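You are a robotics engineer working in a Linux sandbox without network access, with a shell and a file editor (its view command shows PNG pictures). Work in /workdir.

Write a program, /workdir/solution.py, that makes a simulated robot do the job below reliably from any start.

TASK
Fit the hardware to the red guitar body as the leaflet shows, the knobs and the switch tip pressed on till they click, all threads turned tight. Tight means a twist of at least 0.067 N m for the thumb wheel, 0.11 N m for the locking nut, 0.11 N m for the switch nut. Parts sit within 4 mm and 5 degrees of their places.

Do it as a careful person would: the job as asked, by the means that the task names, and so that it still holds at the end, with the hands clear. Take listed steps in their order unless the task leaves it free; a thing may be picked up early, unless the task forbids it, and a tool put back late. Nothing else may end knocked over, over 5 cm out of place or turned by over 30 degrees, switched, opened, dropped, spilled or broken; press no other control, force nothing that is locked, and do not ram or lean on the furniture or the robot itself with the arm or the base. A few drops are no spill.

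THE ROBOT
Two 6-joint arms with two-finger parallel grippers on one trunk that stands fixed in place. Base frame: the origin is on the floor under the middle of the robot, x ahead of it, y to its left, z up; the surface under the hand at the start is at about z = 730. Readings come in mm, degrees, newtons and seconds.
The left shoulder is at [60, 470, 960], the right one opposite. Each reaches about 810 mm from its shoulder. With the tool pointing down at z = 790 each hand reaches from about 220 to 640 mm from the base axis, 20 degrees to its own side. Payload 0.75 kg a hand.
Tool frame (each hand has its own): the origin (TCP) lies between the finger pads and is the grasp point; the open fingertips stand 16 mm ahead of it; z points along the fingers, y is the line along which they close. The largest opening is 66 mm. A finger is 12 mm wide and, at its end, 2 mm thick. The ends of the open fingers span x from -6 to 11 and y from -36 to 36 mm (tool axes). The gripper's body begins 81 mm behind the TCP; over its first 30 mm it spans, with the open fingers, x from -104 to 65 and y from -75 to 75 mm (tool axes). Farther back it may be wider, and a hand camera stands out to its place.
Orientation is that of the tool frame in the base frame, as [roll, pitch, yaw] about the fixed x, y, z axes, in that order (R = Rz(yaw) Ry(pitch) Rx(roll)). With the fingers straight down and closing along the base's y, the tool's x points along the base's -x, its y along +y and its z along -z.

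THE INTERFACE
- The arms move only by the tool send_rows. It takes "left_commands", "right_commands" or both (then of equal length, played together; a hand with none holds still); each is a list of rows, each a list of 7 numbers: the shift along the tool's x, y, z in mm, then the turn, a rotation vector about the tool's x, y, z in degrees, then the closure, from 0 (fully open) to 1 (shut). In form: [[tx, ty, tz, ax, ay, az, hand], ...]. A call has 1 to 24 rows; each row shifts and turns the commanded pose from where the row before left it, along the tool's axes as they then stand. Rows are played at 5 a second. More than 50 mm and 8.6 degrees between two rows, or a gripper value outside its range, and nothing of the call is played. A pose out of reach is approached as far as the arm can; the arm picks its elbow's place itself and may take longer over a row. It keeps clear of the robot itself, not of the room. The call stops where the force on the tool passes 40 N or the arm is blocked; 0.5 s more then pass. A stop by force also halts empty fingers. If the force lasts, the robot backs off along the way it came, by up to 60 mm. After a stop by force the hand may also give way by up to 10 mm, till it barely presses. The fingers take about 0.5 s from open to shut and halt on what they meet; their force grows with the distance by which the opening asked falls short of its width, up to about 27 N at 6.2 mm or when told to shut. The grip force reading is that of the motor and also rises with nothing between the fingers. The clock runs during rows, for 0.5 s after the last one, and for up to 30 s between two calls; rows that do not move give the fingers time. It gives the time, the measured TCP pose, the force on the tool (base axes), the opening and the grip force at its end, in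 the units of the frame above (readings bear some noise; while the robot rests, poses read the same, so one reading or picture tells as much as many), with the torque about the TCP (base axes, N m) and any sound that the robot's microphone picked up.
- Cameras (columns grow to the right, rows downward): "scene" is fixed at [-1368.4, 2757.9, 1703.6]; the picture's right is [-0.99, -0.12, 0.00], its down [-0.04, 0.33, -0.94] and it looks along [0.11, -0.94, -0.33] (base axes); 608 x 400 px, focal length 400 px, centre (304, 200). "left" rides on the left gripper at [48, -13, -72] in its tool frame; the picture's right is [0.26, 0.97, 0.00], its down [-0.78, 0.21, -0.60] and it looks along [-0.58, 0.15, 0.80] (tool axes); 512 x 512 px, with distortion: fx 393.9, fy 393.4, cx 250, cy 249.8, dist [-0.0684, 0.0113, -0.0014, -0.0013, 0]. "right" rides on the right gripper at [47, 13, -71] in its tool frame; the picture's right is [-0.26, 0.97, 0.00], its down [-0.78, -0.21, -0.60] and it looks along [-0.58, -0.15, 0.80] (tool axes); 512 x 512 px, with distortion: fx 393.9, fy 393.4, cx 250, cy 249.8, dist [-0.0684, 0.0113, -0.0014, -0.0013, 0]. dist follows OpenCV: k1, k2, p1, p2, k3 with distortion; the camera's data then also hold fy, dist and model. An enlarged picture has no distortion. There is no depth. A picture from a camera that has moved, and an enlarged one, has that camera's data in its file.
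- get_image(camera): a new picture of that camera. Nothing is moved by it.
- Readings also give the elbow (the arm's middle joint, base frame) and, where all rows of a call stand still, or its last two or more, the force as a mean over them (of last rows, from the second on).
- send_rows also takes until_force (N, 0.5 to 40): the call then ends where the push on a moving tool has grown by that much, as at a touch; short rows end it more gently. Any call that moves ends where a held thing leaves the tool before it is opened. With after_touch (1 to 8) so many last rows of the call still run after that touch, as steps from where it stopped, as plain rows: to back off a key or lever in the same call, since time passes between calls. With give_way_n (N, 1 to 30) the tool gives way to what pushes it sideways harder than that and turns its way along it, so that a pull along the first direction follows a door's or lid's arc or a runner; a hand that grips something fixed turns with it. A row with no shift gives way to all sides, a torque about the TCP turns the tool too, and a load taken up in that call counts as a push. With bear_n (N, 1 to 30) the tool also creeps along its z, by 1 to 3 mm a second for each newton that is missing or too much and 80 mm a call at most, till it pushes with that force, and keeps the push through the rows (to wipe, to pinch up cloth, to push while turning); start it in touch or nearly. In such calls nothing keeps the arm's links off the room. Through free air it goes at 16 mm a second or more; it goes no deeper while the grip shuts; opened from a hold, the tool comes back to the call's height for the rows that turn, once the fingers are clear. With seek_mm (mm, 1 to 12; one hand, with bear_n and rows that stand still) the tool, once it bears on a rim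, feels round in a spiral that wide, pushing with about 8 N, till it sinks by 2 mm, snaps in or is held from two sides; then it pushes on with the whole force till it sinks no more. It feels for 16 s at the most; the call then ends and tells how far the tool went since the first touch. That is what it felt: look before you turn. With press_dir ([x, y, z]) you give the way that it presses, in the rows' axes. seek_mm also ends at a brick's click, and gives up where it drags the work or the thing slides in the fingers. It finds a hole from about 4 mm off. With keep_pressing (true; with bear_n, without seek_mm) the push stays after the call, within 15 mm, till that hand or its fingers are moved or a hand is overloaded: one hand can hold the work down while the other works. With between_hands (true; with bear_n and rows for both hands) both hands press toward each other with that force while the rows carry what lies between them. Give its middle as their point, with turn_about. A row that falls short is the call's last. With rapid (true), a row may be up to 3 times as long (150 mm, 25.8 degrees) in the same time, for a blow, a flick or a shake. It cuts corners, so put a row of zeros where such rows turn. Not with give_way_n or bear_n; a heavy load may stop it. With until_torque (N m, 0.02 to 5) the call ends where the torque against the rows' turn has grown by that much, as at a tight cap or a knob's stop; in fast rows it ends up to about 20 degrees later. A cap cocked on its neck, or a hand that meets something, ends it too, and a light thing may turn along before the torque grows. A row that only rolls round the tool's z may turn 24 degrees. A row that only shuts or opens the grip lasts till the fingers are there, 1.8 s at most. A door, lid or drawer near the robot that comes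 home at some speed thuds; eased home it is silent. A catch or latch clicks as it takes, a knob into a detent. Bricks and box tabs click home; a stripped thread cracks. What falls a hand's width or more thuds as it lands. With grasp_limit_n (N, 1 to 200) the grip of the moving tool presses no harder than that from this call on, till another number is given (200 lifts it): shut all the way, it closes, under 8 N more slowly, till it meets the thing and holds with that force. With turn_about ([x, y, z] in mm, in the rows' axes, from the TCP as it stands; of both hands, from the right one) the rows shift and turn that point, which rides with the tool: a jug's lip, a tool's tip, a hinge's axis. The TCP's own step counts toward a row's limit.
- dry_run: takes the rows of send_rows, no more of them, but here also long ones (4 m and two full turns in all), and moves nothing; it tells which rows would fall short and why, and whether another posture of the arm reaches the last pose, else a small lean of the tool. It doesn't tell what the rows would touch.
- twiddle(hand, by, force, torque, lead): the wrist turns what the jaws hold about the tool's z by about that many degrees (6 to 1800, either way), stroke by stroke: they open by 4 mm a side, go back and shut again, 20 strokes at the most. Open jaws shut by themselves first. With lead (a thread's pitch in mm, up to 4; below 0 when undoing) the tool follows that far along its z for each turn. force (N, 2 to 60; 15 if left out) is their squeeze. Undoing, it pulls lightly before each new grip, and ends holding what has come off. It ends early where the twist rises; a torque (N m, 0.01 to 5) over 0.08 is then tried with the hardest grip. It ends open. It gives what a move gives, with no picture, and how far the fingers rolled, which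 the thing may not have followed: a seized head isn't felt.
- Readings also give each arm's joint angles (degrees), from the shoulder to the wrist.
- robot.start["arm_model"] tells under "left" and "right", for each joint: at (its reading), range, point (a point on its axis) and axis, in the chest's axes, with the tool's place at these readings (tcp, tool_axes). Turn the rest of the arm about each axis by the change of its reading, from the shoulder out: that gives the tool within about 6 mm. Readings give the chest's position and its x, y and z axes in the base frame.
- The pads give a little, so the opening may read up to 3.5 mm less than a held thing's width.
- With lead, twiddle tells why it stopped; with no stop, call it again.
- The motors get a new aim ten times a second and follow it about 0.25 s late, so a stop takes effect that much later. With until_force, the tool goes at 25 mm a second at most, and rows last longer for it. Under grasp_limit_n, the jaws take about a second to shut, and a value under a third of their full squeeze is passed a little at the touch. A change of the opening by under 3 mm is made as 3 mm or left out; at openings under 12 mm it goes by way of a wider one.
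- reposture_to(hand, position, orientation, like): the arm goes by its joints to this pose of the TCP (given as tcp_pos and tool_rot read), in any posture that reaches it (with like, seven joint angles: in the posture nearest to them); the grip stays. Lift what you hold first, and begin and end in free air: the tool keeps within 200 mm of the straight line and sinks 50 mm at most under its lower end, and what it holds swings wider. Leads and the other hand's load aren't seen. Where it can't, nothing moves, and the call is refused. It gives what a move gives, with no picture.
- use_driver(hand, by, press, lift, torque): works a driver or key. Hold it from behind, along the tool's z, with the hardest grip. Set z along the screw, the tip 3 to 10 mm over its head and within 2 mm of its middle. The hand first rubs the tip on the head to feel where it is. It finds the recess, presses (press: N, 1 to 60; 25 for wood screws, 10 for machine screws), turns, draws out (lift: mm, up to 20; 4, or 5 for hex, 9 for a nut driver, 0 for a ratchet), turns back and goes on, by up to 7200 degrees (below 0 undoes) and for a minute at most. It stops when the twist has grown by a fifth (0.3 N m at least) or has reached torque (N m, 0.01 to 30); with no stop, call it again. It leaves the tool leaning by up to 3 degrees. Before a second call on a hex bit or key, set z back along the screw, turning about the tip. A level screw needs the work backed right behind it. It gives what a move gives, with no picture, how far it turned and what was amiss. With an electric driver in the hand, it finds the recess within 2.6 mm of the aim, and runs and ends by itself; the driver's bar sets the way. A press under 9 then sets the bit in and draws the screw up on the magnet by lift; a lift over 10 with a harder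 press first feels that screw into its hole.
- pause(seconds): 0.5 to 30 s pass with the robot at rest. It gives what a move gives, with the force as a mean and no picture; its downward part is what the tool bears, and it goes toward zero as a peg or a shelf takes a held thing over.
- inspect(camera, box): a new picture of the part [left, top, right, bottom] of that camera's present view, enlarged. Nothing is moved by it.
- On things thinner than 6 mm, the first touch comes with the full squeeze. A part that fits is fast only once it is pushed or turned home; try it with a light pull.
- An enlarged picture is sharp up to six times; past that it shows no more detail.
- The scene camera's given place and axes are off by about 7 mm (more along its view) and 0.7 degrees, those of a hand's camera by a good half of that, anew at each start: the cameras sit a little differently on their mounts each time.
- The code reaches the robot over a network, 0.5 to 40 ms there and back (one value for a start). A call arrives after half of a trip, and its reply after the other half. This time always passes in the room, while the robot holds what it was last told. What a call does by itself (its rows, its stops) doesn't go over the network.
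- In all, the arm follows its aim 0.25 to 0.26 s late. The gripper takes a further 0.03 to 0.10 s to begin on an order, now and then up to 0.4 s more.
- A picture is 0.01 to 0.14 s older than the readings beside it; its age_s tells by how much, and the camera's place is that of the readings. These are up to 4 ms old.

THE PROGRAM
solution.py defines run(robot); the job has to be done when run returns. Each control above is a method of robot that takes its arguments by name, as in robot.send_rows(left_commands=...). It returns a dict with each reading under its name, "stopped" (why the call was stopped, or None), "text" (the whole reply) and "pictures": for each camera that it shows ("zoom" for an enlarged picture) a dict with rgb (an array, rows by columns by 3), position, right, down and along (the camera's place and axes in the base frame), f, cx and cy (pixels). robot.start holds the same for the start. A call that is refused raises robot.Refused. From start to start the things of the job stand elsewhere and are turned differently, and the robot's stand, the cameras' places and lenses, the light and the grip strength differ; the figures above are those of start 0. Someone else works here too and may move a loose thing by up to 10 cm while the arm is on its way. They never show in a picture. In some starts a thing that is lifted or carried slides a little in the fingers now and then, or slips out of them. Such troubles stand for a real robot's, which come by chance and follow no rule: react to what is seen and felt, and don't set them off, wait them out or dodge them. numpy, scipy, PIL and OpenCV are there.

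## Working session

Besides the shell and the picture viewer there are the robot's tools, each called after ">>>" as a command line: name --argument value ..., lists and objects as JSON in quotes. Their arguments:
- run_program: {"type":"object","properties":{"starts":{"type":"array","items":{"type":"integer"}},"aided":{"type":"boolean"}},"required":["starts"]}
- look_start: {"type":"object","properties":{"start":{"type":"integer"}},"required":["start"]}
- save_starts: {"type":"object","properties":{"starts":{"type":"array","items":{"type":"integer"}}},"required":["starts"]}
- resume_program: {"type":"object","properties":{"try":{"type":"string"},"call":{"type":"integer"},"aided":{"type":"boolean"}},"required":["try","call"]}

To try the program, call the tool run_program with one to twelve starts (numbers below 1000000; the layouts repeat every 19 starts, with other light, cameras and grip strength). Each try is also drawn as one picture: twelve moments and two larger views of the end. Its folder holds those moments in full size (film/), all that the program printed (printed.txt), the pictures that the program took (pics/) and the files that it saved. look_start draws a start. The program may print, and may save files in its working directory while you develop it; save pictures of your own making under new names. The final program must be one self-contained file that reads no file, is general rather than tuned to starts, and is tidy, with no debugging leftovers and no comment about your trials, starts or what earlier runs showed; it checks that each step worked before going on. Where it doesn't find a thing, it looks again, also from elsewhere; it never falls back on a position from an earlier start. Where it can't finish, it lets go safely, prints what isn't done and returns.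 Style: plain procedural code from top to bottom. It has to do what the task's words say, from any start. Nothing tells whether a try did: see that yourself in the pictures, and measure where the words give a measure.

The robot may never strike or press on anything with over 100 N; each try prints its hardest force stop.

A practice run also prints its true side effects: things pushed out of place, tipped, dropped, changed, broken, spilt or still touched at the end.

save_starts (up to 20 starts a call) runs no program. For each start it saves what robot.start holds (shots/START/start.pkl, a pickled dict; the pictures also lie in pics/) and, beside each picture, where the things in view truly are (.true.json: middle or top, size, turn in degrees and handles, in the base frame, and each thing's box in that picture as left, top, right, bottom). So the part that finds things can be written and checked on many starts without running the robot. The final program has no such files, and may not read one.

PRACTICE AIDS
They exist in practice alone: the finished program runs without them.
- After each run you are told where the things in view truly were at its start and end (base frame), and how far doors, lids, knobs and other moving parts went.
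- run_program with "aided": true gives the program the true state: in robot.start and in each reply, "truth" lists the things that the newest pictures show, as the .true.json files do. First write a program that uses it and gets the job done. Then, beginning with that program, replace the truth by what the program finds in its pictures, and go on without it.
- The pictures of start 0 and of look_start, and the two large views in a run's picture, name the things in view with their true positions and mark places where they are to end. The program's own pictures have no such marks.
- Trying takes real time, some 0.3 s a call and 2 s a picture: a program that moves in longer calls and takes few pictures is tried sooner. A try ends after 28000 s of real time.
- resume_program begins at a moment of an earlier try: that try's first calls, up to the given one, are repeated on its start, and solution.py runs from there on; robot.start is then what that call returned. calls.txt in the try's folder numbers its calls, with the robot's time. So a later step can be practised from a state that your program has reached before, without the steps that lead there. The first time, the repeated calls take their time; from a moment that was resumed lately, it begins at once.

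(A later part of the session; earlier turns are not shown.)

View /workdir/pics/all_left.png

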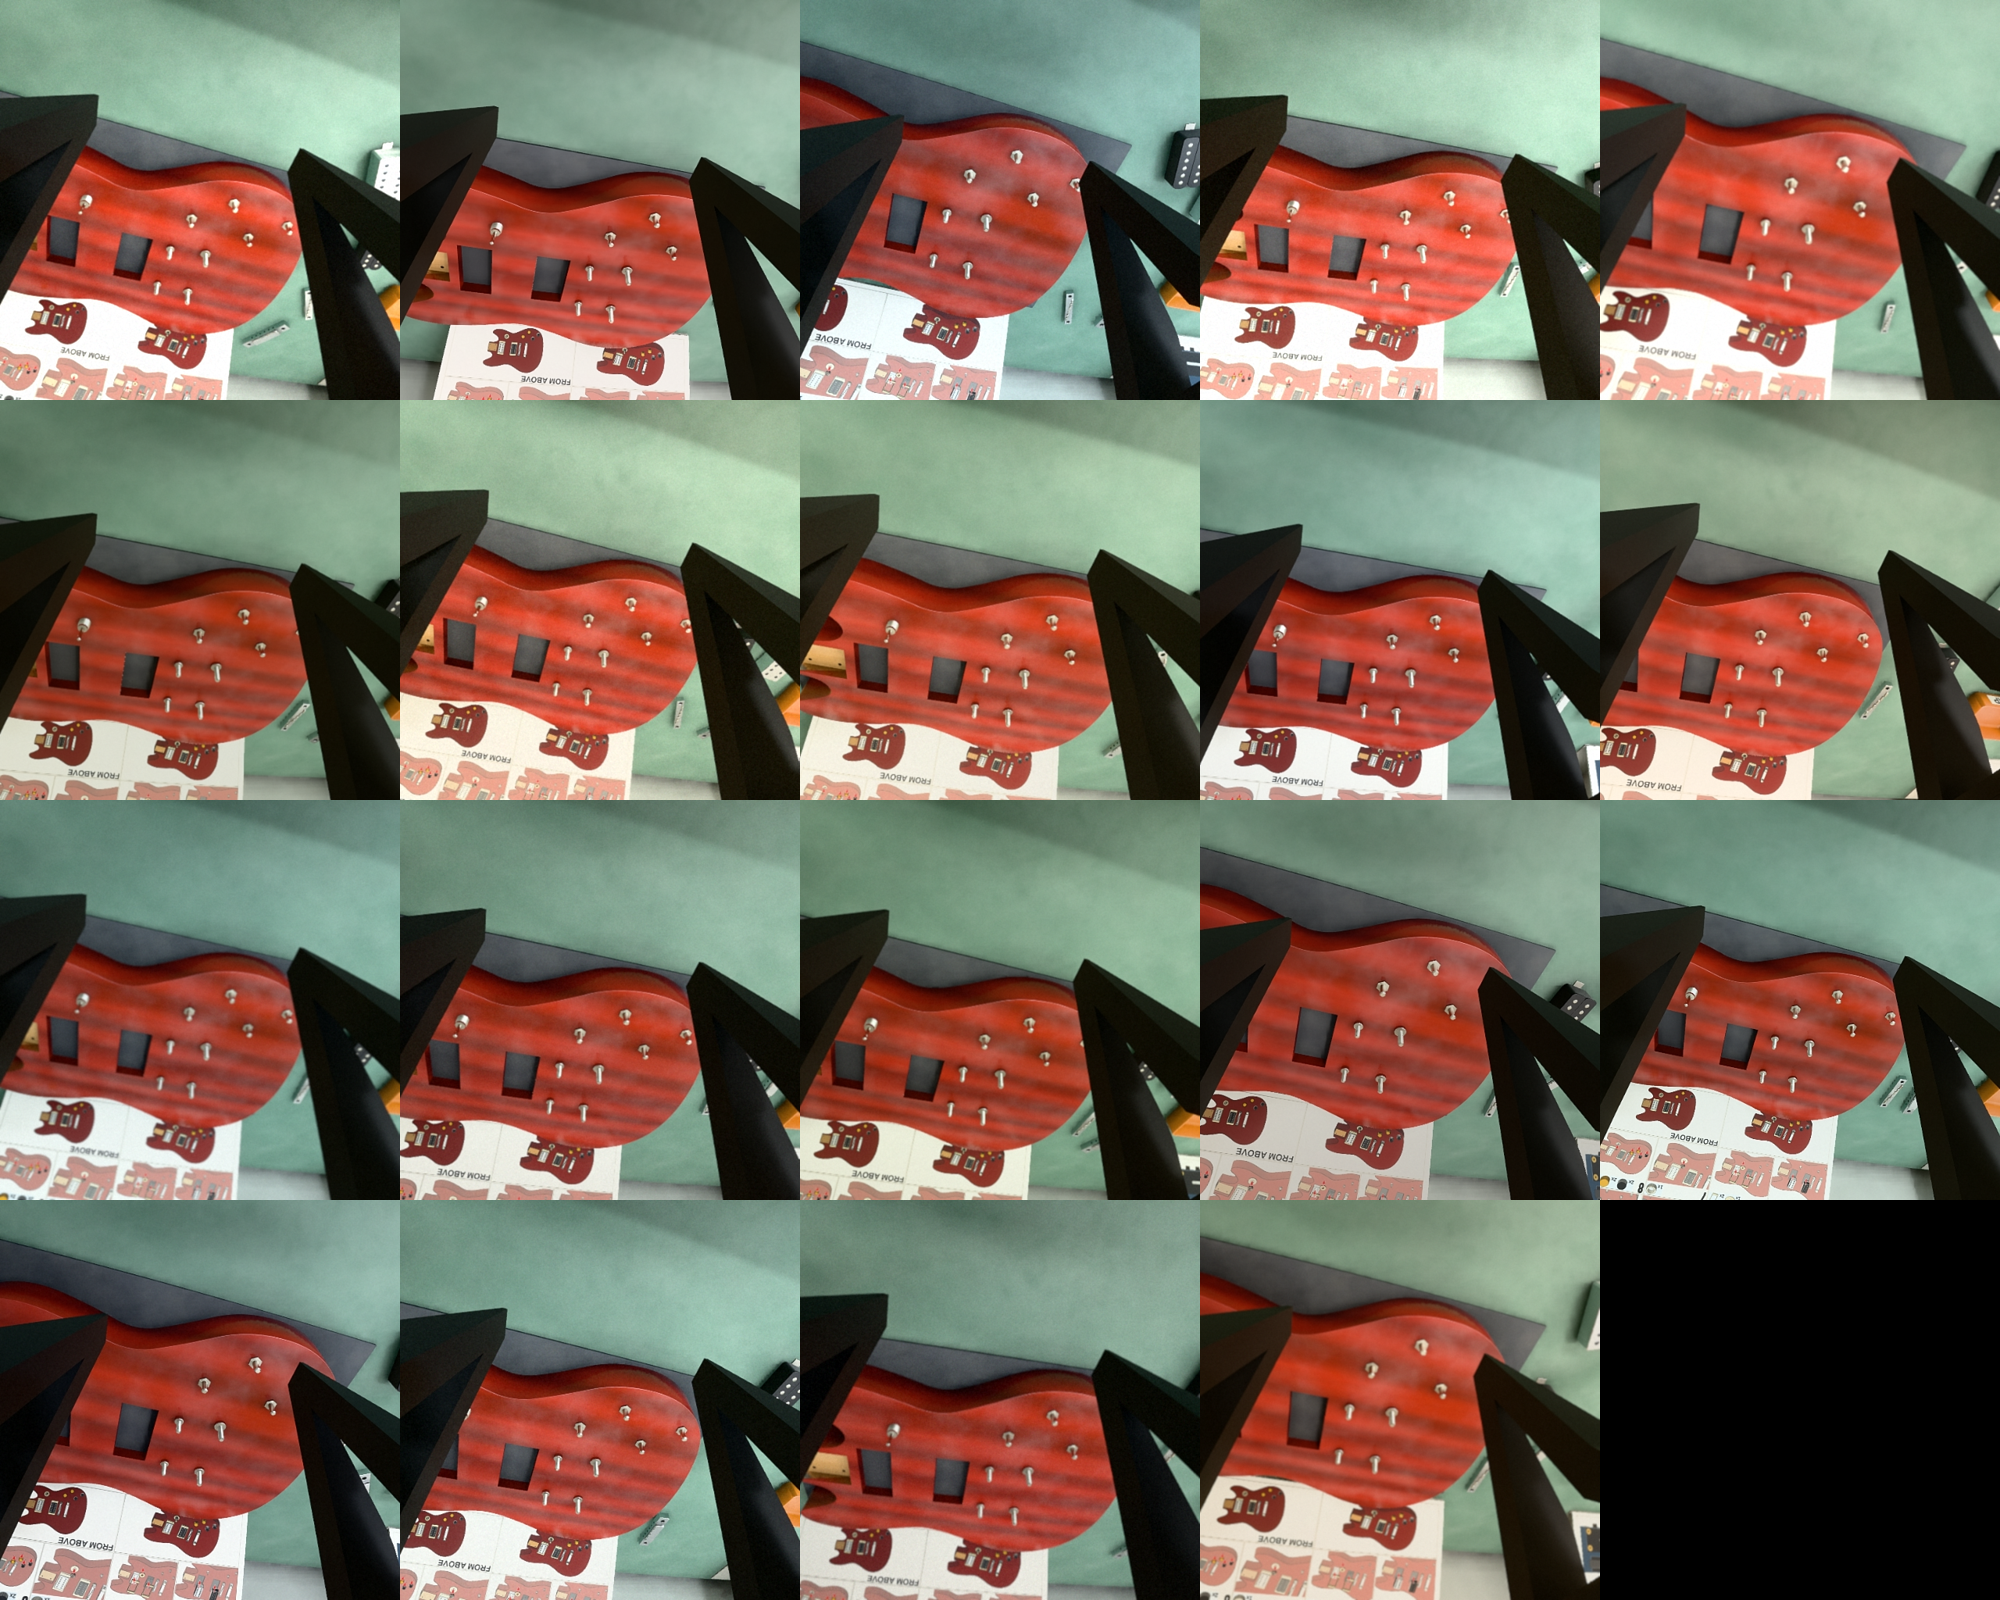

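View /workdir/pics/all_right.png

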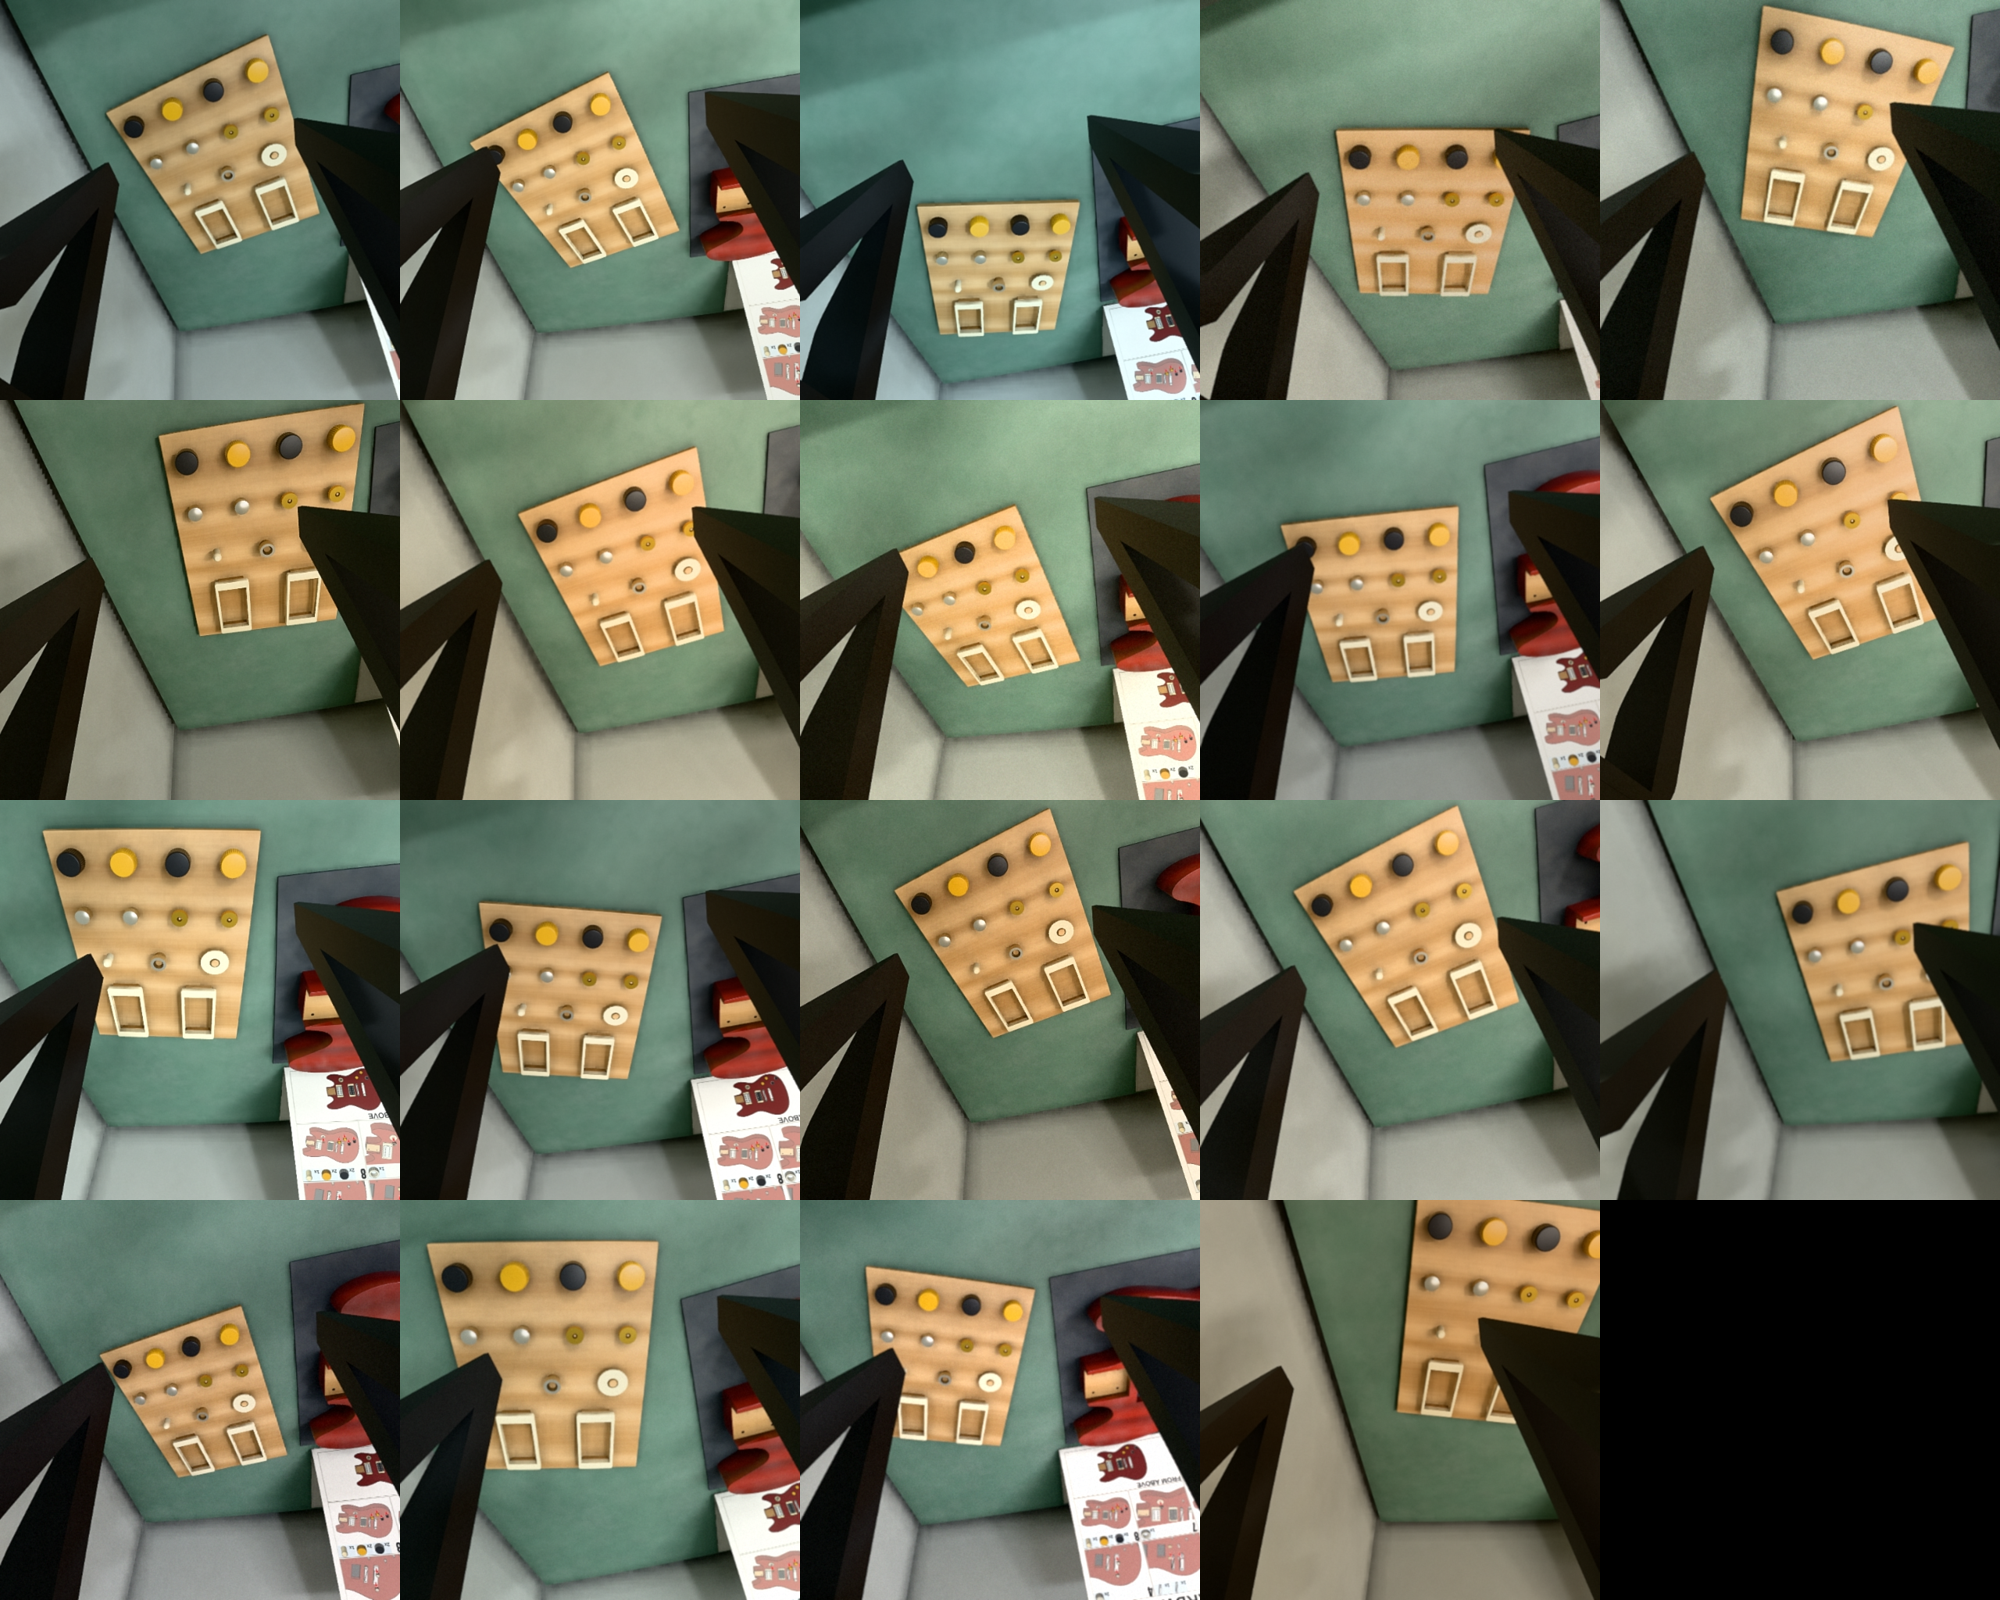

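```bash
mkdir -p /workdir/dev; cd /workdir; cat > dev/base0.py <<'EOF'
import numpy as np, cv2, pickle
from scipy.spatial.transform import Rotation as Rot
np.set_printoptions(precision=2, suppress=True, linewidth=160)
def RPY(r): return Rot.from_euler('xyz', r, degrees=True).as_matrix()
def rv(v): return Rot.from_rotvec(v, degrees=True).as_matrix()
def torv(R): return Rot.from_matrix(R).as_rotvec(degrees=True)
DOWN=np.diag([-1.,1,-1])
def ori(yaw=0,pitch=0,roll=0):
    return rv([0,0,yaw])@rv([0,-pitch,0])@rv([roll,0,0])@DOWN
S={}
LOG=[]
def init(robot):
    S['r']=robot.start
    for h in ('left','right'):
        S[h]=[np.array(robot.start[h+'_tcp_pos'],float),RPY(robot.start[h+'_tool_rot']),0.]
def meas(h): return np.array(S['r'][h+'_tcp_pos'],float),RPY(S['r'][h+'_tool_rot'])
def goto(robot,h,p,R,g=None,step=35,ang=7,hold=0,**kw):
    p0,R0,g0=S[h]
    p=np.array(p,float)
    if g is None: g=g0
    w=torv(R0.T@R)
    n=int(max(1,np.ceil(np.linalg.norm(p-p0)/step),np.ceil(np.linalg.norm(w)/ang)))
    rows=[];Rc=R0
    for i in range(n):
        rows.append(list(Rc.T@((p-p0)/n))+list(w/n)+[g]); Rc=Rc@rv(w/n)
    rows+=[[0,0,0,0,0,0,g]]*hold
    for i in range(0,len(rows),24):
        S['r']=robot.send_rows(**{h+'_commands':[[float(x) for x in r] for r in rows[i:i+24]]},**kw)
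    S[h]=[p,R,g]
    pm,Rm=meas(h)
    print(h,'cmd',p,'err',pm-p,'rot err',torv(Rm@R.T),'F',S['r'][h+'_wrist_force'],'q',S['r'][h+'_joint angles'],'stop',S['r']['stopped'],'t',S['r']['time_s'],list(S['r'].get('pictures',{}).keys()))
    return S['r']
def snap(robot,h,name,box=None):
    r=robot.get_image(camera=h) if box is None else robot.inspect(camera=h,box=box)
    p=r['pictures'][h if box is None else 'zoom']
    cv2.imwrite(name+'.png',p['rgb'][:,:,::-1])
    LOG.append((name,p,{k:v for k,v in r.items() if k!='pictures'},{k:v for k,v in S['r'].items() if k!='pictures'}))
    pickle.dump(LOG,open('log.pkl','wb'))
    return r
EOF
cat dev/base0.py > solution.py; cat >> solution.py <<'EOF'
def run(robot):
    init(robot)
    print(dir(robot))
    r=goto(robot,'left',[450,0,1050],ori(0,25))
    print(r['text']); print(r.keys())
    r=snap(robot,'left','a1'); print(r['text']); print(r.keys())
    r=goto(robot,'left',[600,0,1000],ori(0,25))
    snap(robot,'left','a2')
    r=snap(robot,'left','a2z',[128,128,384,384]); print(r['text']); print({k:(v if k!='rgb' else v.shape) for k,v in r['pictures']['zoom'].items()})
    for i,(x,y) in enumerate([(0,0),(170,0),(340,0),(0,170),(170,170),(340,170),(0,340),(170,340),(340,340)]):
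        snap(robot,'left','a2z%d'%i,[x,y,x+172,y+172])
    r=goto(robot,'left',[560,0,950],ori(0,-30))
    snap(robot,'left','a3')
    r=goto(robot,'left',[560,280,1000],ori(0,-30))
    snap(robot,'left','a4')
    r=goto(robot,'left',[400,300,1000],ori(0,0))
    snap(robot,'left','a5')
    r=goto(robot,'right',[520,-430,950],ori(0,-30))
    snap(robot,'right','a6')
    snap(robot,'scene','a7',[0,100,200,260])
EOF
```

```text
(no output)
```

>>> run_program --starts '[0]' --aided true

```text
start 0: the program ran to its end; ended at 10 s after 23 calls; force stops 0; side effects: none; picture: runs/003_start0/film.png
truly, at the start (base frame, mm): open-coil pickup middle [470.0, 300.0, 742.0], turned -76.0 degrees; pickup ring middle [571.0, -372.0, 749.0], turned -79.0 degrees; covered pickup middle [360.0, 238.0, 742.0], turned -64.0 degrees; pickup ring middle [590.0, -470.0, 749.0], turned -79.0 degrees; guitar bridge middle [630.0, 283.0, 736.0], turned -60.0 degrees; tailpiece middle [742.0, 251.0, 737.0], turned -118.0 degrees; switch washer middle [479.0, -370.0, 748.0], turned -79.0 degrees; thumb wheel middle [417.0, -367.0, 749.0], turned -79.0 degrees; locking nut middle [438.0, -477.0, 746.0], turned -79.0 degrees; thumb wheel middle [428.0, -422.0, 749.0], turned -79.0 degrees; locking nut middle [449.0, -532.0, 746.0], turned -79.0 degrees; volume knob middle [358.0, -379.0, 747.0], turned -79.0 degrees; volume knob middle [380.0, -489.0, 747.0], turned -79.0 degrees; tone knob middle [369.0, -434.0, 747.0], turned -79.0 degrees; tone knob middle [390.0, -544.0, 747.0], turned -79.0 degrees; switch nut middle [492.0, -438.0, 751.0], turned -79.0 degrees
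truly, at the end (base frame, mm): open-coil pickup middle [470.0, 300.0, 742.0], turned -76.0 degrees; pickup ring middle [571.0, -372.0, 749.0], turned -79.0 degrees; covered pickup middle [360.0, 238.0, 742.0], turned -64.0 degrees; pickup ring middle [590.0, -470.0, 749.0], turned -79.0 degrees; guitar bridge middle [630.0, 283.0, 736.0], turned -60.0 degrees; tailpiece middle [742.0, 251.0, 737.0], turned -118.0 degrees; switch washer middle [479.0, -370.0, 748.0], turned -79.0 degrees; thumb wheel middle [417.0, -367.0, 749.0], turned -79.0 degrees; locking nut middle [438.0, -477.0, 746.0], turned -79.0 degrees; thumb wheel middle [428.0, -422.0, 749.0], turned -79.0 degrees; locking nut middle [449.0, -532.0, 746.0], turned -79.0 degrees; volume knob middle [358.0, -379.0, 747.0], turned -79.0 degrees; volume knob middle [380.0, -489.0, 747.0], turned -79.0 degrees; tone knob middle [369.0, -434.0, 747.0], turned -79.0 degrees; tone knob middle [390.0, -544.0, 747.0], turned -79.0 degrees; switch nut middle [492.0, -438.0, 751.0], turned -79.0 degrees
_tool_rot: [179.7, 11.9, 179.7]
left_wrist_force: [-1.2, 3.6, 0.0]
left_moment: [-0.14, 0.02, -0.03]
left_opening: 65.9
left_finger_force: 0.0
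left_joint angles: [61.2, 52.9, 0.0, 13.7, -11.0, 107.5, 57.1]
left_elbow: [193.0, 229.0, 1094.1]
left hand out of reach, approached as far as the arm can: row 4 (row 4: the arm is stretched; short by 31.0 mm and 4.0 degrees)
right_tcp_pos: [297.4, -447.5, 1040.9]
right_tool_rot: [-179.8, -0.6, -180.0]
right_wrist_force: [-0.7, 0.0, 0.2]
right_moment: [0.05, -0.16, 0.03]
right_opening: 65.9
right_finger_force: 0.1
right_joint angles: [5.5, -22.2, 0.0, 116.0, -0.1, 87.0, 5.5]
right_elbow: [2.2, -476.1, 1260.0]
left joints allow a turn about the tool's z of: [230.0, -110.0]
chest position: [-0.1, -0.2, 960.0]
chest axes: [[1.0, 0.0, 0.0], [0.0, 1.0, 0.0], [0.0, 0.0, 1.0]]
dict_keys(['stopped', 'text', 'time_s', 'left_tcp_pos', 'left_tool_rot', 'left_wrist_force', 'left_moment', 'left_opening', 'left_finger_force', 'left_joint angles', 'left_elbow', 'left hand out of reach, approached as far as the arm can', 'right_tcp_pos', 'right_tool_rot', 'right_wrist_force', 'right_moment', 'right_opening', 'right_finger_force', 'right_joint angles', 'right_elbow', "left joints allow a turn about the tool's z of", 'chest position', 'chest axes', 'truth', 'pictures'])
taken
dict_keys(['stopped', 'text', 'taken', 'truth', 'pictures'])
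left cmd [ 600.    0. 1000.] err [-226.2  -10.1   11.8] rot err [ 0.41 13.1  -0.17] F [-2.2, 2.6, 2.0] q [60.5, 53.8, 0.0, 13.1, -11.0, 107.2, 56.3] stop None t 2.1 []
1.97 times; it has an f, cx and cy of its own
{'position': array([ 311.8,  -23.2, 1073.3]), 'right': array([-0.25,  0.97, -0.05]), 'down': array([0.64, 0.2 , 0.75]), 'along': array([ 0.73,  0.15, -0.66]), 'f': 774.2, 'cx': 243.2, 'cy': 242.8, 'age_s': 0.044, 'rgb': (512, 512, 3)}
left cmd [560.   0. 950.] err [-187.8  -10.9   54.1] rot err [  0.56 -40.8   -0.81] F [1.9, -4.1, 0.0] q [60.4, 54.5, 0.0, 13.1, -10.2, 107.4, 56.3] stop None t 3.5 []
left cmd [ 560.  280. 1000.] err [-217.4  -11.1   45.2] rot err [  0.03 -40.7   -0.21] F [5.7, -4.0, 2.2] q [39.4, -7.7, 0.0, 102.3, -7.0, 77.3, 40.2] stop None t 6.0 []
left cmd [ 400.  300. 1000.] err [-179.8  -12.2  -55.1] rot err [ -1.26 -40.71   0.61] F [0.3, -0.6, 2.2] q [80.5, -24.8, 0.0, 147.2, -48.1, 59.3, 107.4] stop None t 7.6 []
right cmd [ 520. -430.  950.] err [ 0.9  1.7 -0.5] rot err [ 0.  -0.1  0.2] F [-11.8, -1.0, -2.1] q [4.3, 47.8, 0.0, 41.2, 2.4, 120.9, 4.7] stop None t 9.6 []
```

```bash
cd /workdir; ls runs/003_start0 runs/003_start0/*/; cat runs/003_start0/calls.txt | head -40; head -c 1500 runs/003_start0/printed.txt; grep -h -A25 '"guitar body"' shots/8/pics/000_left.true.json | tr -d '\n ' | grep -o '{"name":"guitarbody"[^}]*}' ; python3 -c "
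import json
for s in (8,16,18,1):
  for t in json.load(open(f'shots/{s}/pics/000_left.true.json'))['things']:
    if t['name'] in ('guitar body','parts board','switch tip'): print(t)
"
```

```text
runs/003_start0:
a1.png
a2.png
a2z.png
a2z0.png
a2z1.png
a2z2.png
a2z3.png
a2z4.png
a2z5.png
a2z6.png
a2z7.png
a2z8.png
a3.png
a4.png
a5.png
a6.png
a7.png
calls.txt
film
film.png
log.pkl
pics
printed.txt
solution.py

runs/003_start0/film/:
00_0s.png
01_0s.png
02_0s.png
03_6s.png
04_6s.png
05_6s.png
06_6s.png
07_6s.png
08_6s.png
09_10s.png
10_10s.png
11_10s.png

runs/003_start0/pics/:
000_left.json
000_left.png
000_right.json
000_right.png
000_scene.json
000_scene.png
002_left.json
002_left.png
004_left.json
004_left.png
005_zoom.json
005_zoom.png
006_zoom.json
006_zoom.png
007_zoom.json
007_zoom.png
008_zoom.json
008_zoom.png
009_zoom.json
009_zoom.png
010_zoom.json
010_zoom.png
011_zoom.json
011_zoom.png
012_zoom.json
012_zoom.png
013_zoom.json
013_zoom.png
014_zoom.json
014_zoom.png
016_left.json
016_left.png
019_left.json
019_left.png
021_left.json
021_left.png
023_right.json
023_right.png
024_zoom.json
024_zoom.png
1 1.4 s send_rows
2 1.4 s get_image
3 2.1 s send_rows
4 2.2 s get_image
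5 2.2 s inspect
6 2.3 s inspect
7 2.3 s inspect
8 2.4 s inspect
9 2.4 s inspect
10 2.5 s inspect
11 2.5 s inspect
12 2.6 s inspect
13 2.7 s inspect
14 2.7 s inspect
15 3.5 s send_rows
16 3.5 s get_image
17 6.0 s send_rows
18 6.1 s get_image
19 7.6 s send_rows
20 7.7 s get_image
21 9.6 s send_rows
22 9.7 s get_image
23 9.7 s inspect
['Refused', '__class__', '__delattr__', '__dict__', '__dir__', '__doc__', '__eq__', '__firstlineno__', '__format__', '__ge__', '__getattr__', '__getattribute__', '__getstate__', '__gt__', '__hash__', '__init__', '__init_subclass__', '__le__', '__lt__', '__module__', '__ne__', '__new__', '__reduce__', '__reduce_ex__', '__repr__', '__setattr__', '__sizeof__', '__static_attributes__', '__str__', '__subclasshook__', '__weakref__', '_answer', '_n', 'start']
left cmd [ 450.    0. 1050.] err [-83.7 -11.5 -32.6] rot err [ 0.32 13.1  -0.2 ] F [-1.2, 3.6, 0.0] q [61.2, 52.9, 0.0, 13.7, -11.0, 107.5, 57.1] stop None t 1.4 []
time_s: 1.4
left_tcp_pos: [366.3, -11.5, 1017.4]
left_tool_rot: [179.7, 11.9, 179.7]
left_wrist_force: [-1.2, 3.6, 0.0]
left_moment: [-0.14, 0.02, -0.03]
left_opening: 65.9
left_finger_force: 0.0
left_joint angles: [61.2, 52.9, 0.0, 13.7, -11.0, 107.5, 57.1]
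left_elbow: [193.0, 229.0, 1094.1]
left hand out of reach, approached as far as the arm can: row 4 (row 4: the arm is stretched; short by 31.0 mm and 4.0 degrees)
right_tcp_pos: [297.4, -447.5, 1040.9]
right_tool_rot: [-179.8, -0.6, -180.0]
right_wrist_force: [-0.7, 0.0, 0.2]
right_moment: [0.05, -0.16, 0.03]
right_opening: 65.9
right_finger_force: 0.1
right_joint angles: [5.5, -22.2, 0.0, 116.0, -0.1, 87.0, 5.5]
right_elbow: [2.2, -476.1, 1260.0]
left joints allow a turn about the tool's z of: [230.0, -110.0]
chest position: [-0.1, -0.2, 960.0]
chest axes: [[1.0, 0.0, 0.0], [0.0, 1.0, 0.0], [0.0, 0.0, 1.0]]
dic{"name":"guitarbody","centre":[557.0,-30.0,770.0],"size":[426.0,314.0,72.0],"yaw":-90.0,"tilt":0,"foot_top_z":[734.0,806.0],"box":[20,223,379,448]}
{'name': 'switch tip', 'centre': [557.0, -493.0, 749.0], 'size': [11.0, 11.0, 20.0], 'yaw': -99.0, 'tilt': 0, 'foot_top_z': [739.0, 759.0]}
{'name': 'guitar body', 'centre': [557.0, -30.0, 770.0], 'size': [426.0, 314.0, 72.0], 'yaw': -90.0, 'tilt': 0, 'foot_top_z': [734.0, 806.0], 'box': [20, 223, 379, 448]}
{'name': 'parts board', 'centre': [443.0, -422.0, 740.0], 'size': [220.0, 300.0, 21.0], 'yaw': -107.0, 'tilt': 0, 'foot_top_z': [730.0, 751.0]}
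{'name': 'switch tip', 'centre': [447.0, -474.0, 749.0], 'size': [11.0, 11.0, 20.0], 'yaw': -102.0, 'tilt': 0, 'foot_top_z': [739.0, 759.0]}
{'name': 'guitar body', 'centre': [557.0, -30.0, 770.0], 'size': [426.0, 314.0, 72.0], 'yaw': -90.0, 'tilt': 0, 'foot_top_z': [734.0, 806.0], 'box': [-23, 86, 389, 393]}
{'name': 'switch tip', 'centre': [541.0, -488.0, 749.0], 'size': [11.0, 11.0, 20.0], 'yaw': -75.0, 'tilt': 0, 'foot_top_z': [739.0, 759.0]}
```

View /workdir/runs/003_start0/film.png

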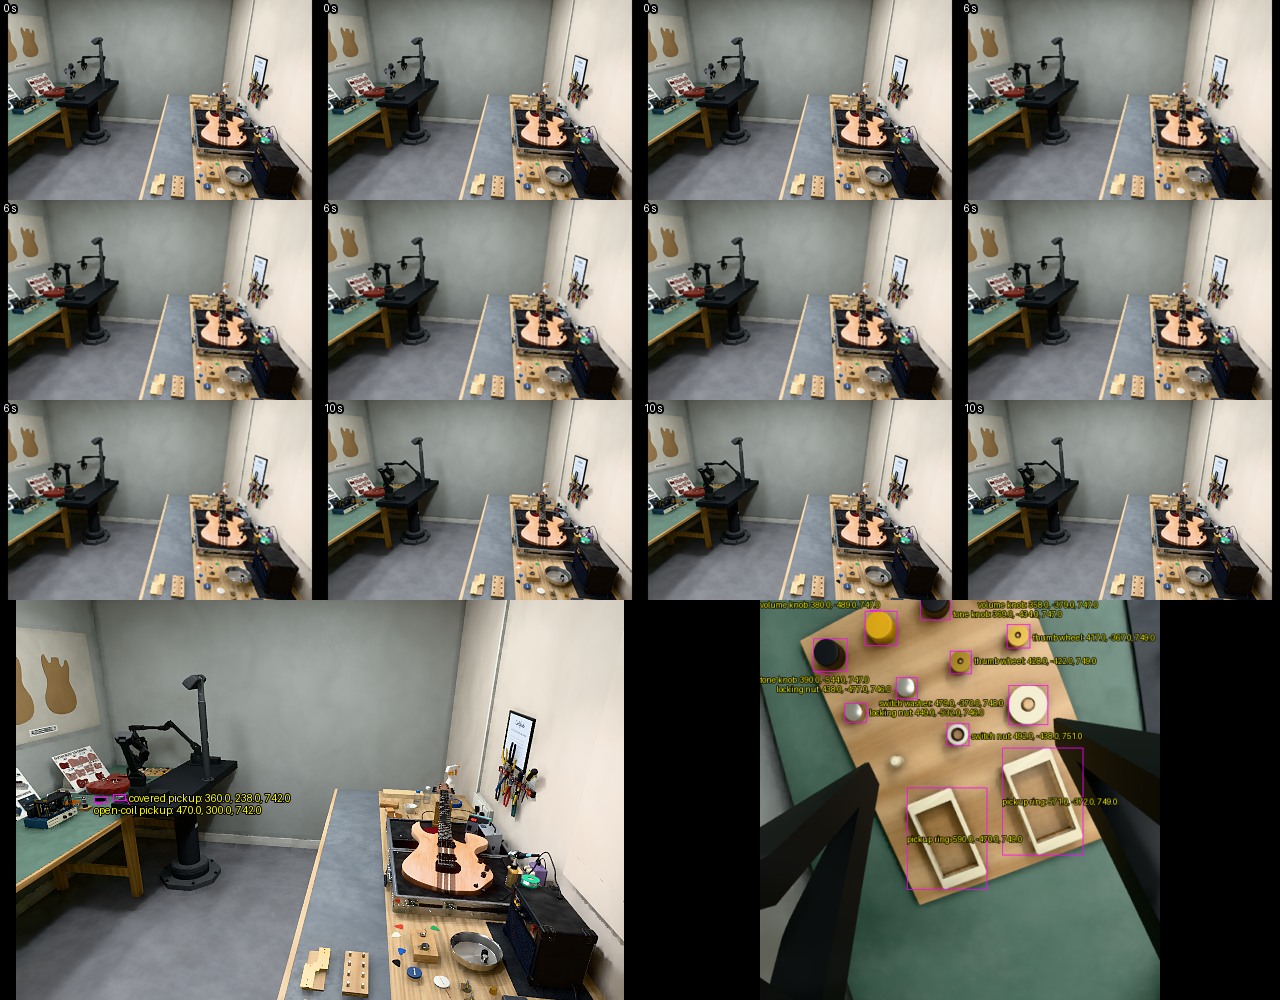

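```bash
cd /workdir; python3 -c "
from PIL import Image
W=Image.new('RGB',(1536,1536))
for i in range(9):
    W.paste(Image.open(f'runs/003_start0/a2z{i}.png'),((i%3)*512,(i//3)*512))
W.rotate(180).crop((0,0,1536,1024)).save('pics/leaf1.png')
"
```

```text
(no output)
```

View /workdir/pics/leaf1.png

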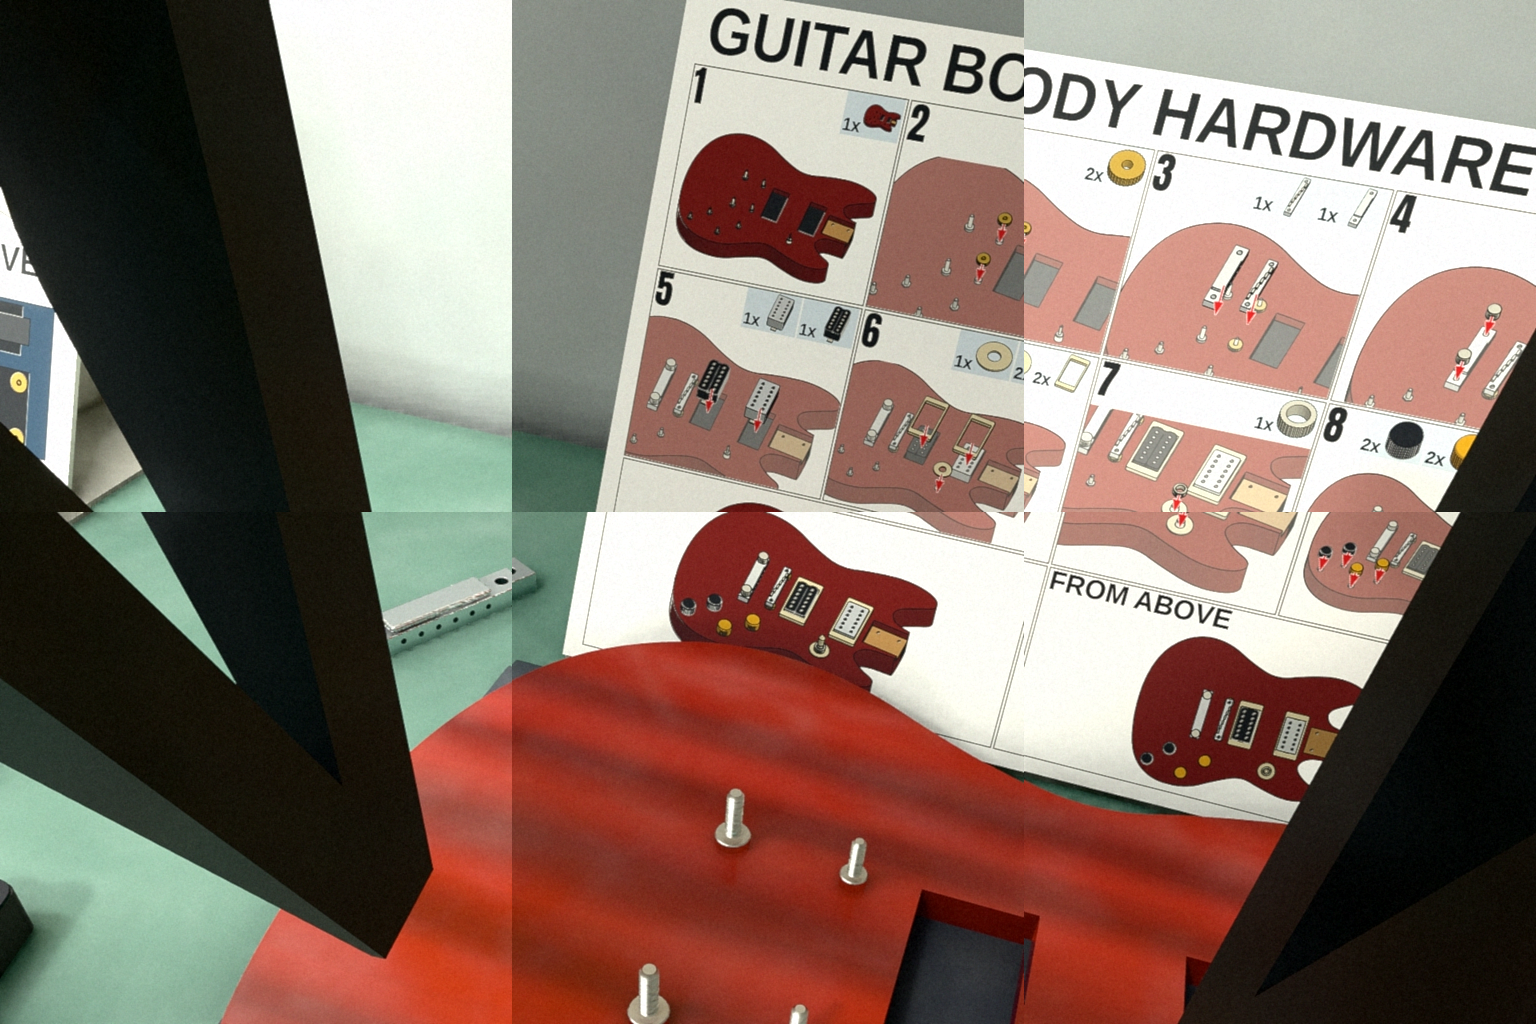

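```bash
cd /workdir; cat > dev/kin.py <<'EOF'
import numpy as np, pickle
from scipy.spatial.transform import Rotation as Rot
np.set_printoptions(precision=2, suppress=True, linewidth=160)
def rv(v): return Rot.from_rotvec(v, degrees=True).as_matrix()
def fk(m,q):
    R=np.eye(3);t=np.zeros(3);pts=[]
    for a,p,q0,qi in zip(m['axis'],m['point'],m['at'],q):
        pts.append(R@np.array(p)+t)
        a=np.array(a,float)
        if not a.any(): continue
        Ri=rv(a/np.linalg.norm(a)*(qi-q0)); ti=np.array(p)-Ri@np.array(p)
        t=R@ti+t; R=R@Ri
    return R@np.array(m['tcp'])+t, R@np.array(m['tool_axes']).T, pts
if __name__=='__main__':
  for s in (0,1,2,3):
    st=pickle.load(open(f'/workdir/shots/{s}/start.pkl','rb'))
    for h in ('left','right'):
        m=st['arm_model'][h]
        p,R,pts=fk(m,[0,0,0,90,0,0,0])
        print(h,p,R.round(3).tolist()); print(np.array(pts).round(1).tolist())
EOF
python3 dev/kin.py
```

```text
left [619.25 470.06 300.02] [[0.001, 0.0, 1.0], [-0.001, 1.0, 0.0], [-1.0, -0.001, 0.001]]
[[60.0, 470.0, -48.1], [60.0, 470.0, 0.0], [60.0, 470.0, 0.0], [119.5, 470.0, 300.0], [319.5, 470.0, 300.0], [419.5, 470.0, 299.9], [524.2, 470.0, 300.0]]
right [ 619.3  -469.96  300.12] [[0.001, 0.0, 1.0], [0.001, 1.0, -0.0], [-1.0, 0.001, 0.001]]
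[[60.0, -470.0, -48.0], [60.0, -470.0, 0.0], [60.0, -470.0, 0.0], [119.5, -470.0, 300.0], [319.5, -470.0, 300.0], [419.5, -470.0, 300.0], [524.3, -470.0, 300.1]]
left [619.33 469.88 299.94] [[0.001, 0.0, 1.0], [-0.001, 1.0, -0.0], [-1.0, -0.001, 0.001]]
[[60.0, 470.0, -48.1], [60.0, 470.0, 0.0], [60.0, 470.0, 0.0], [119.6, 470.0, 300.0], [319.6, 470.0, 299.9], [419.6, 470.0, 299.9], [524.3, 470.0, 299.9]]
right [ 619.37 -470.02  300.18] [[0.001, -0.0, 1.0], [0.001, 1.0, 0.0], [-1.0, 0.001, 0.001]]
[[60.0, -470.0, -48.0], [60.0, -470.0, 0.0], [60.0, -470.0, 0.0], [119.5, -470.0, 300.0], [319.5, -470.0, 300.0], [419.6, -470.0, 300.1], [524.4, -469.9, 300.1]]
left [619.45 470.1  300.13] [[0.001, -0.0, 1.0], [-0.001, 1.0, 0.0], [-1.0, -0.001, 0.001]]
[[60.0, 470.0, -48.1], [60.0, 470.0, 0.0], [60.0, 470.0, 0.0], [119.6, 470.0, 300.0], [319.6, 470.0, 300.0], [419.6, 470.0, 300.1], [524.4, 470.1, 300.1]]
right [ 619.25 -470.02  300.13] [[0.001, 0.0, 1.0], [0.001, 1.0, -0.0], [-1.0, 0.001, 0.001]]
[[60.0, -470.0, -48.0], [60.0, -470.0, 0.0], [60.0, -470.0, 0.0], [119.6, -470.0, 300.0], [319.5, -470.0, 300.0], [419.5, -470.1, 300.0], [524.2, -470.0, 300.0]]
left [619.28 470.01 300.12] [[0.001, -0.0, 1.0], [-0.001, 1.0, 0.0], [-1.0, -0.001, 0.001]]
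[[60.0, 470.0, -48.1], [60.0, 470.0, 0.0], [60.0, 470.0, 0.0], [119.6, 470.0, 300.0], [319.6, 470.0, 300.1], [419.5, 470.0, 300.0], [524.3, 470.0, 300.0]]
right [ 619.26 -469.99  300.1 ] [[0.001, 0.0, 1.0], [0.001, 1.0, -0.0], [-1.0, 0.001, 0.001]]
[[60.0, -470.0, -48.0], [60.0, -470.0, 0.0], [60.0, -470.0, 0.0], [119.5, -470.0, 300.0], [319.6, -470.0, 300.0], [419.6, -470.0, 300.0], [524.3, -470.0, 300.1]]
```

```bash
cd /workdir; cat > dev/base0.py <<'EOF'
import numpy as np, cv2, pickle
from scipy.spatial.transform import Rotation as Rot
np.set_printoptions(precision=2, suppress=True, linewidth=200)
def RPY(r): return Rot.from_euler('xyz', r, degrees=True).as_matrix()
def rv(v): return Rot.from_rotvec(v, degrees=True).as_matrix()
def torv(R): return Rot.from_matrix(R).as_rotvec(degrees=True)
DOWN=np.diag([-1.,1,-1])
def ori(yaw=0,pitch=0,roll=0):
    return rv([0,0,yaw])@rv([0,-pitch,0])@rv([roll,0,0])@DOWN
S={}
LOG=[]
def init(robot):
    S['r']=robot.start
    S['g']={h:max(0.,1-robot.start[h+'_opening']/66.) for h in ('left','right')}
def meas(h): return np.array(S['r'][h+'_tcp_pos'],float),RPY(S['r'][h+'_tool_rot'])
def show(h,tag=''):
    r=S['r']
    ex={k:v for k,v in r.items() if not (k.startswith(('left_','right_','chest')) or k in ('text','pictures','truth','stopped','time_s') or 'allow a turn' in k)}
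    print(tag,h,'p',r[h+'_tcp_pos'],r[h+'_tool_rot'],'F',r[h+'_wrist_force'],'M',r[h+'_moment'],'o',r[h+'_opening'],r[h+'_finger_force'],'stop',r['stopped'],'t',r['time_s'],ex)
def rows(robot,h,rs,tag='',**kw):
    S['r']=robot.send_rows(**{h+'_commands':[[float(x) for x in r] for r in rs]},**kw)
    S['g'][h]=rs[-1][6]
    show(h,tag)
    return S['r']
def goto(robot,h,p,R=None,g=None,step=35,ang=7,hold=0,**kw):
    p0,R0=meas(h)
    if R is None: R=R0
    p=np.array(p,float)
    if g is None: g=S['g'][h]
    w=torv(R0.T@R)
    n=int(max(1,np.ceil(np.linalg.norm(p-p0)/step),np.ceil(np.linalg.norm(w)/ang)))
    rs=[];Rc=R0
    for i in range(n):
        rs.append(list(Rc.T@((p-p0)/n))+list(w/n)+[g]); Rc=Rc@rv(w/n)
    rs+=[[0,0,0,0,0,0,g]]*hold
    for i in range(0,len(rs),24):
        S['r']=robot.send_rows(**{h+'_commands':[[float(x) for x in r] for r in rs[i:i+24]]},**kw)
        if S['r']['stopped']: break
    S['g'][h]=g
    pm,Rm=meas(h)
    show(h,'goto %s err %s %s'%(p,pm-p,torv(Rm@R.T)))
    return S['r']
def snap(robot,h,name,box=None):
    r=robot.get_image(camera=h) if box is None else robot.inspect(camera=h,box=[int(b) for b in box])
    p=r['pictures'][h if box is None else 'zoom']
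    cv2.imwrite(name+'.png',p['rgb'][:,:,::-1])
    LOG.append((name,p,r.get('truth'),{k:v for k,v in S['r'].items() if k not in('pictures','truth')}))
    pickle.dump(LOG,open('log.pkl','wb'))
    S['pic']=p
    return r
def proj(p,X):
    d=np.array(X,float)-p['position']
    return np.array([p['cx']+p['f']*(d@p['right'])/(d@p['along']),p['cy']+p['f']*(d@p['down'])/(d@p['along'])])
def zoomat(robot,h,name,pic,X,half):
    u=np.clip(proj(pic,X),half,511-half)
    return snap(robot,h,name,[u[0]-half,u[1]-half,u[0]+half,u[1]+half])
EOF
cat dev/base0.py > solution.py; cat >> solution.py <<'EOF'
def run(robot):
    init(robot)
    goto(robot,'left',[350,300,1000],ori(0,0))
    goto(robot,'left',[480,300,900],ori(0,0))
    snap(robot,'left','b1'); pic=S['pic']
    zoomat(robot,'left','b1_open',pic,[470,300,742],110)
    zoomat(robot,'left','b1_bridge',pic,[630,283,736],64)
    zoomat(robot,'left','b1_tail',pic,[742,251,736],55)
    goto(robot,'left',[330,250,880],ori(0,0))
    snap(robot,'left','b2'); pic=S['pic']
    zoomat(robot,'left','b2_cov',pic,[360,238,742],110)
    zoomat(robot,'left','b2_open',pic,[470,300,742],90)
    goto(robot,'left',[330,250,950],ori(0,0))
    goto(robot,'left',[660,270,830],ori(-15,25))
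    snap(robot,'left','b3'); pic=S['pic']
    zoomat(robot,'left','b3_tail',pic,[742,251,736],110)
    goto(robot,'left',[600,270,830],ori(-15,-0))
    snap(robot,'left','b4'); pic=S['pic']
    zoomat(robot,'left','b4_bridge',pic,[630,283,736],110)
    goto(robot,'left',[500,270,950],ori(0,0))
    # leaflet
    goto(robot,'right',[400,-400,1000],ori(0,0))
    goto(robot,'right',[560,-100,930],ori(20,45))
    snap(robot,'right','l0')
    goto(robot,'right',[560,-100,930],ori(25,40),g=0)
    snap(robot,'right','l1')
    goto(robot,'right',[400,-400,950],ori(0,0))
    goto(robot,'right',[400,-440,850],ori(0,0))
    snap(robot,'right','c1'); pic=S['pic']
    for n,X in dict(wheel=[428,-422,749],lock=[438,-477,746],knob=[369,-434,747],nut=[492,-438,751],washer=[479,-370,748],tip=[503,-503,749]).items():
        zoomat(robot,'right','c1_'+n,pic,X,45)
    goto(robot,'right',[500,-420,850],ori(0,0))
    snap(robot,'right','c2')
    # small steps
    for i in range(6): rows(robot,'right',[[0.5,0,0,0,0,0,0]],'sx')
    for i in range(6): rows(robot,'right',[[0,0.5,0,0,0,0,0]],'sy')
    for i in range(6): rows(robot,'right',[[0,0,-0.5,0,0,0,0]],'sz')
    # guitar
    goto(robot,'right',[450,-400,950],ori(0,0))
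    goto(robot,'right',[480,-130,880],ori(0,0))
    snap(robot,'right','g1')
    goto(robot,'right',[480,-130,880],ori(0,0),g=1,hold=3)
    snap(robot,'right','g2')
EOF
```

```text
(no output)
```

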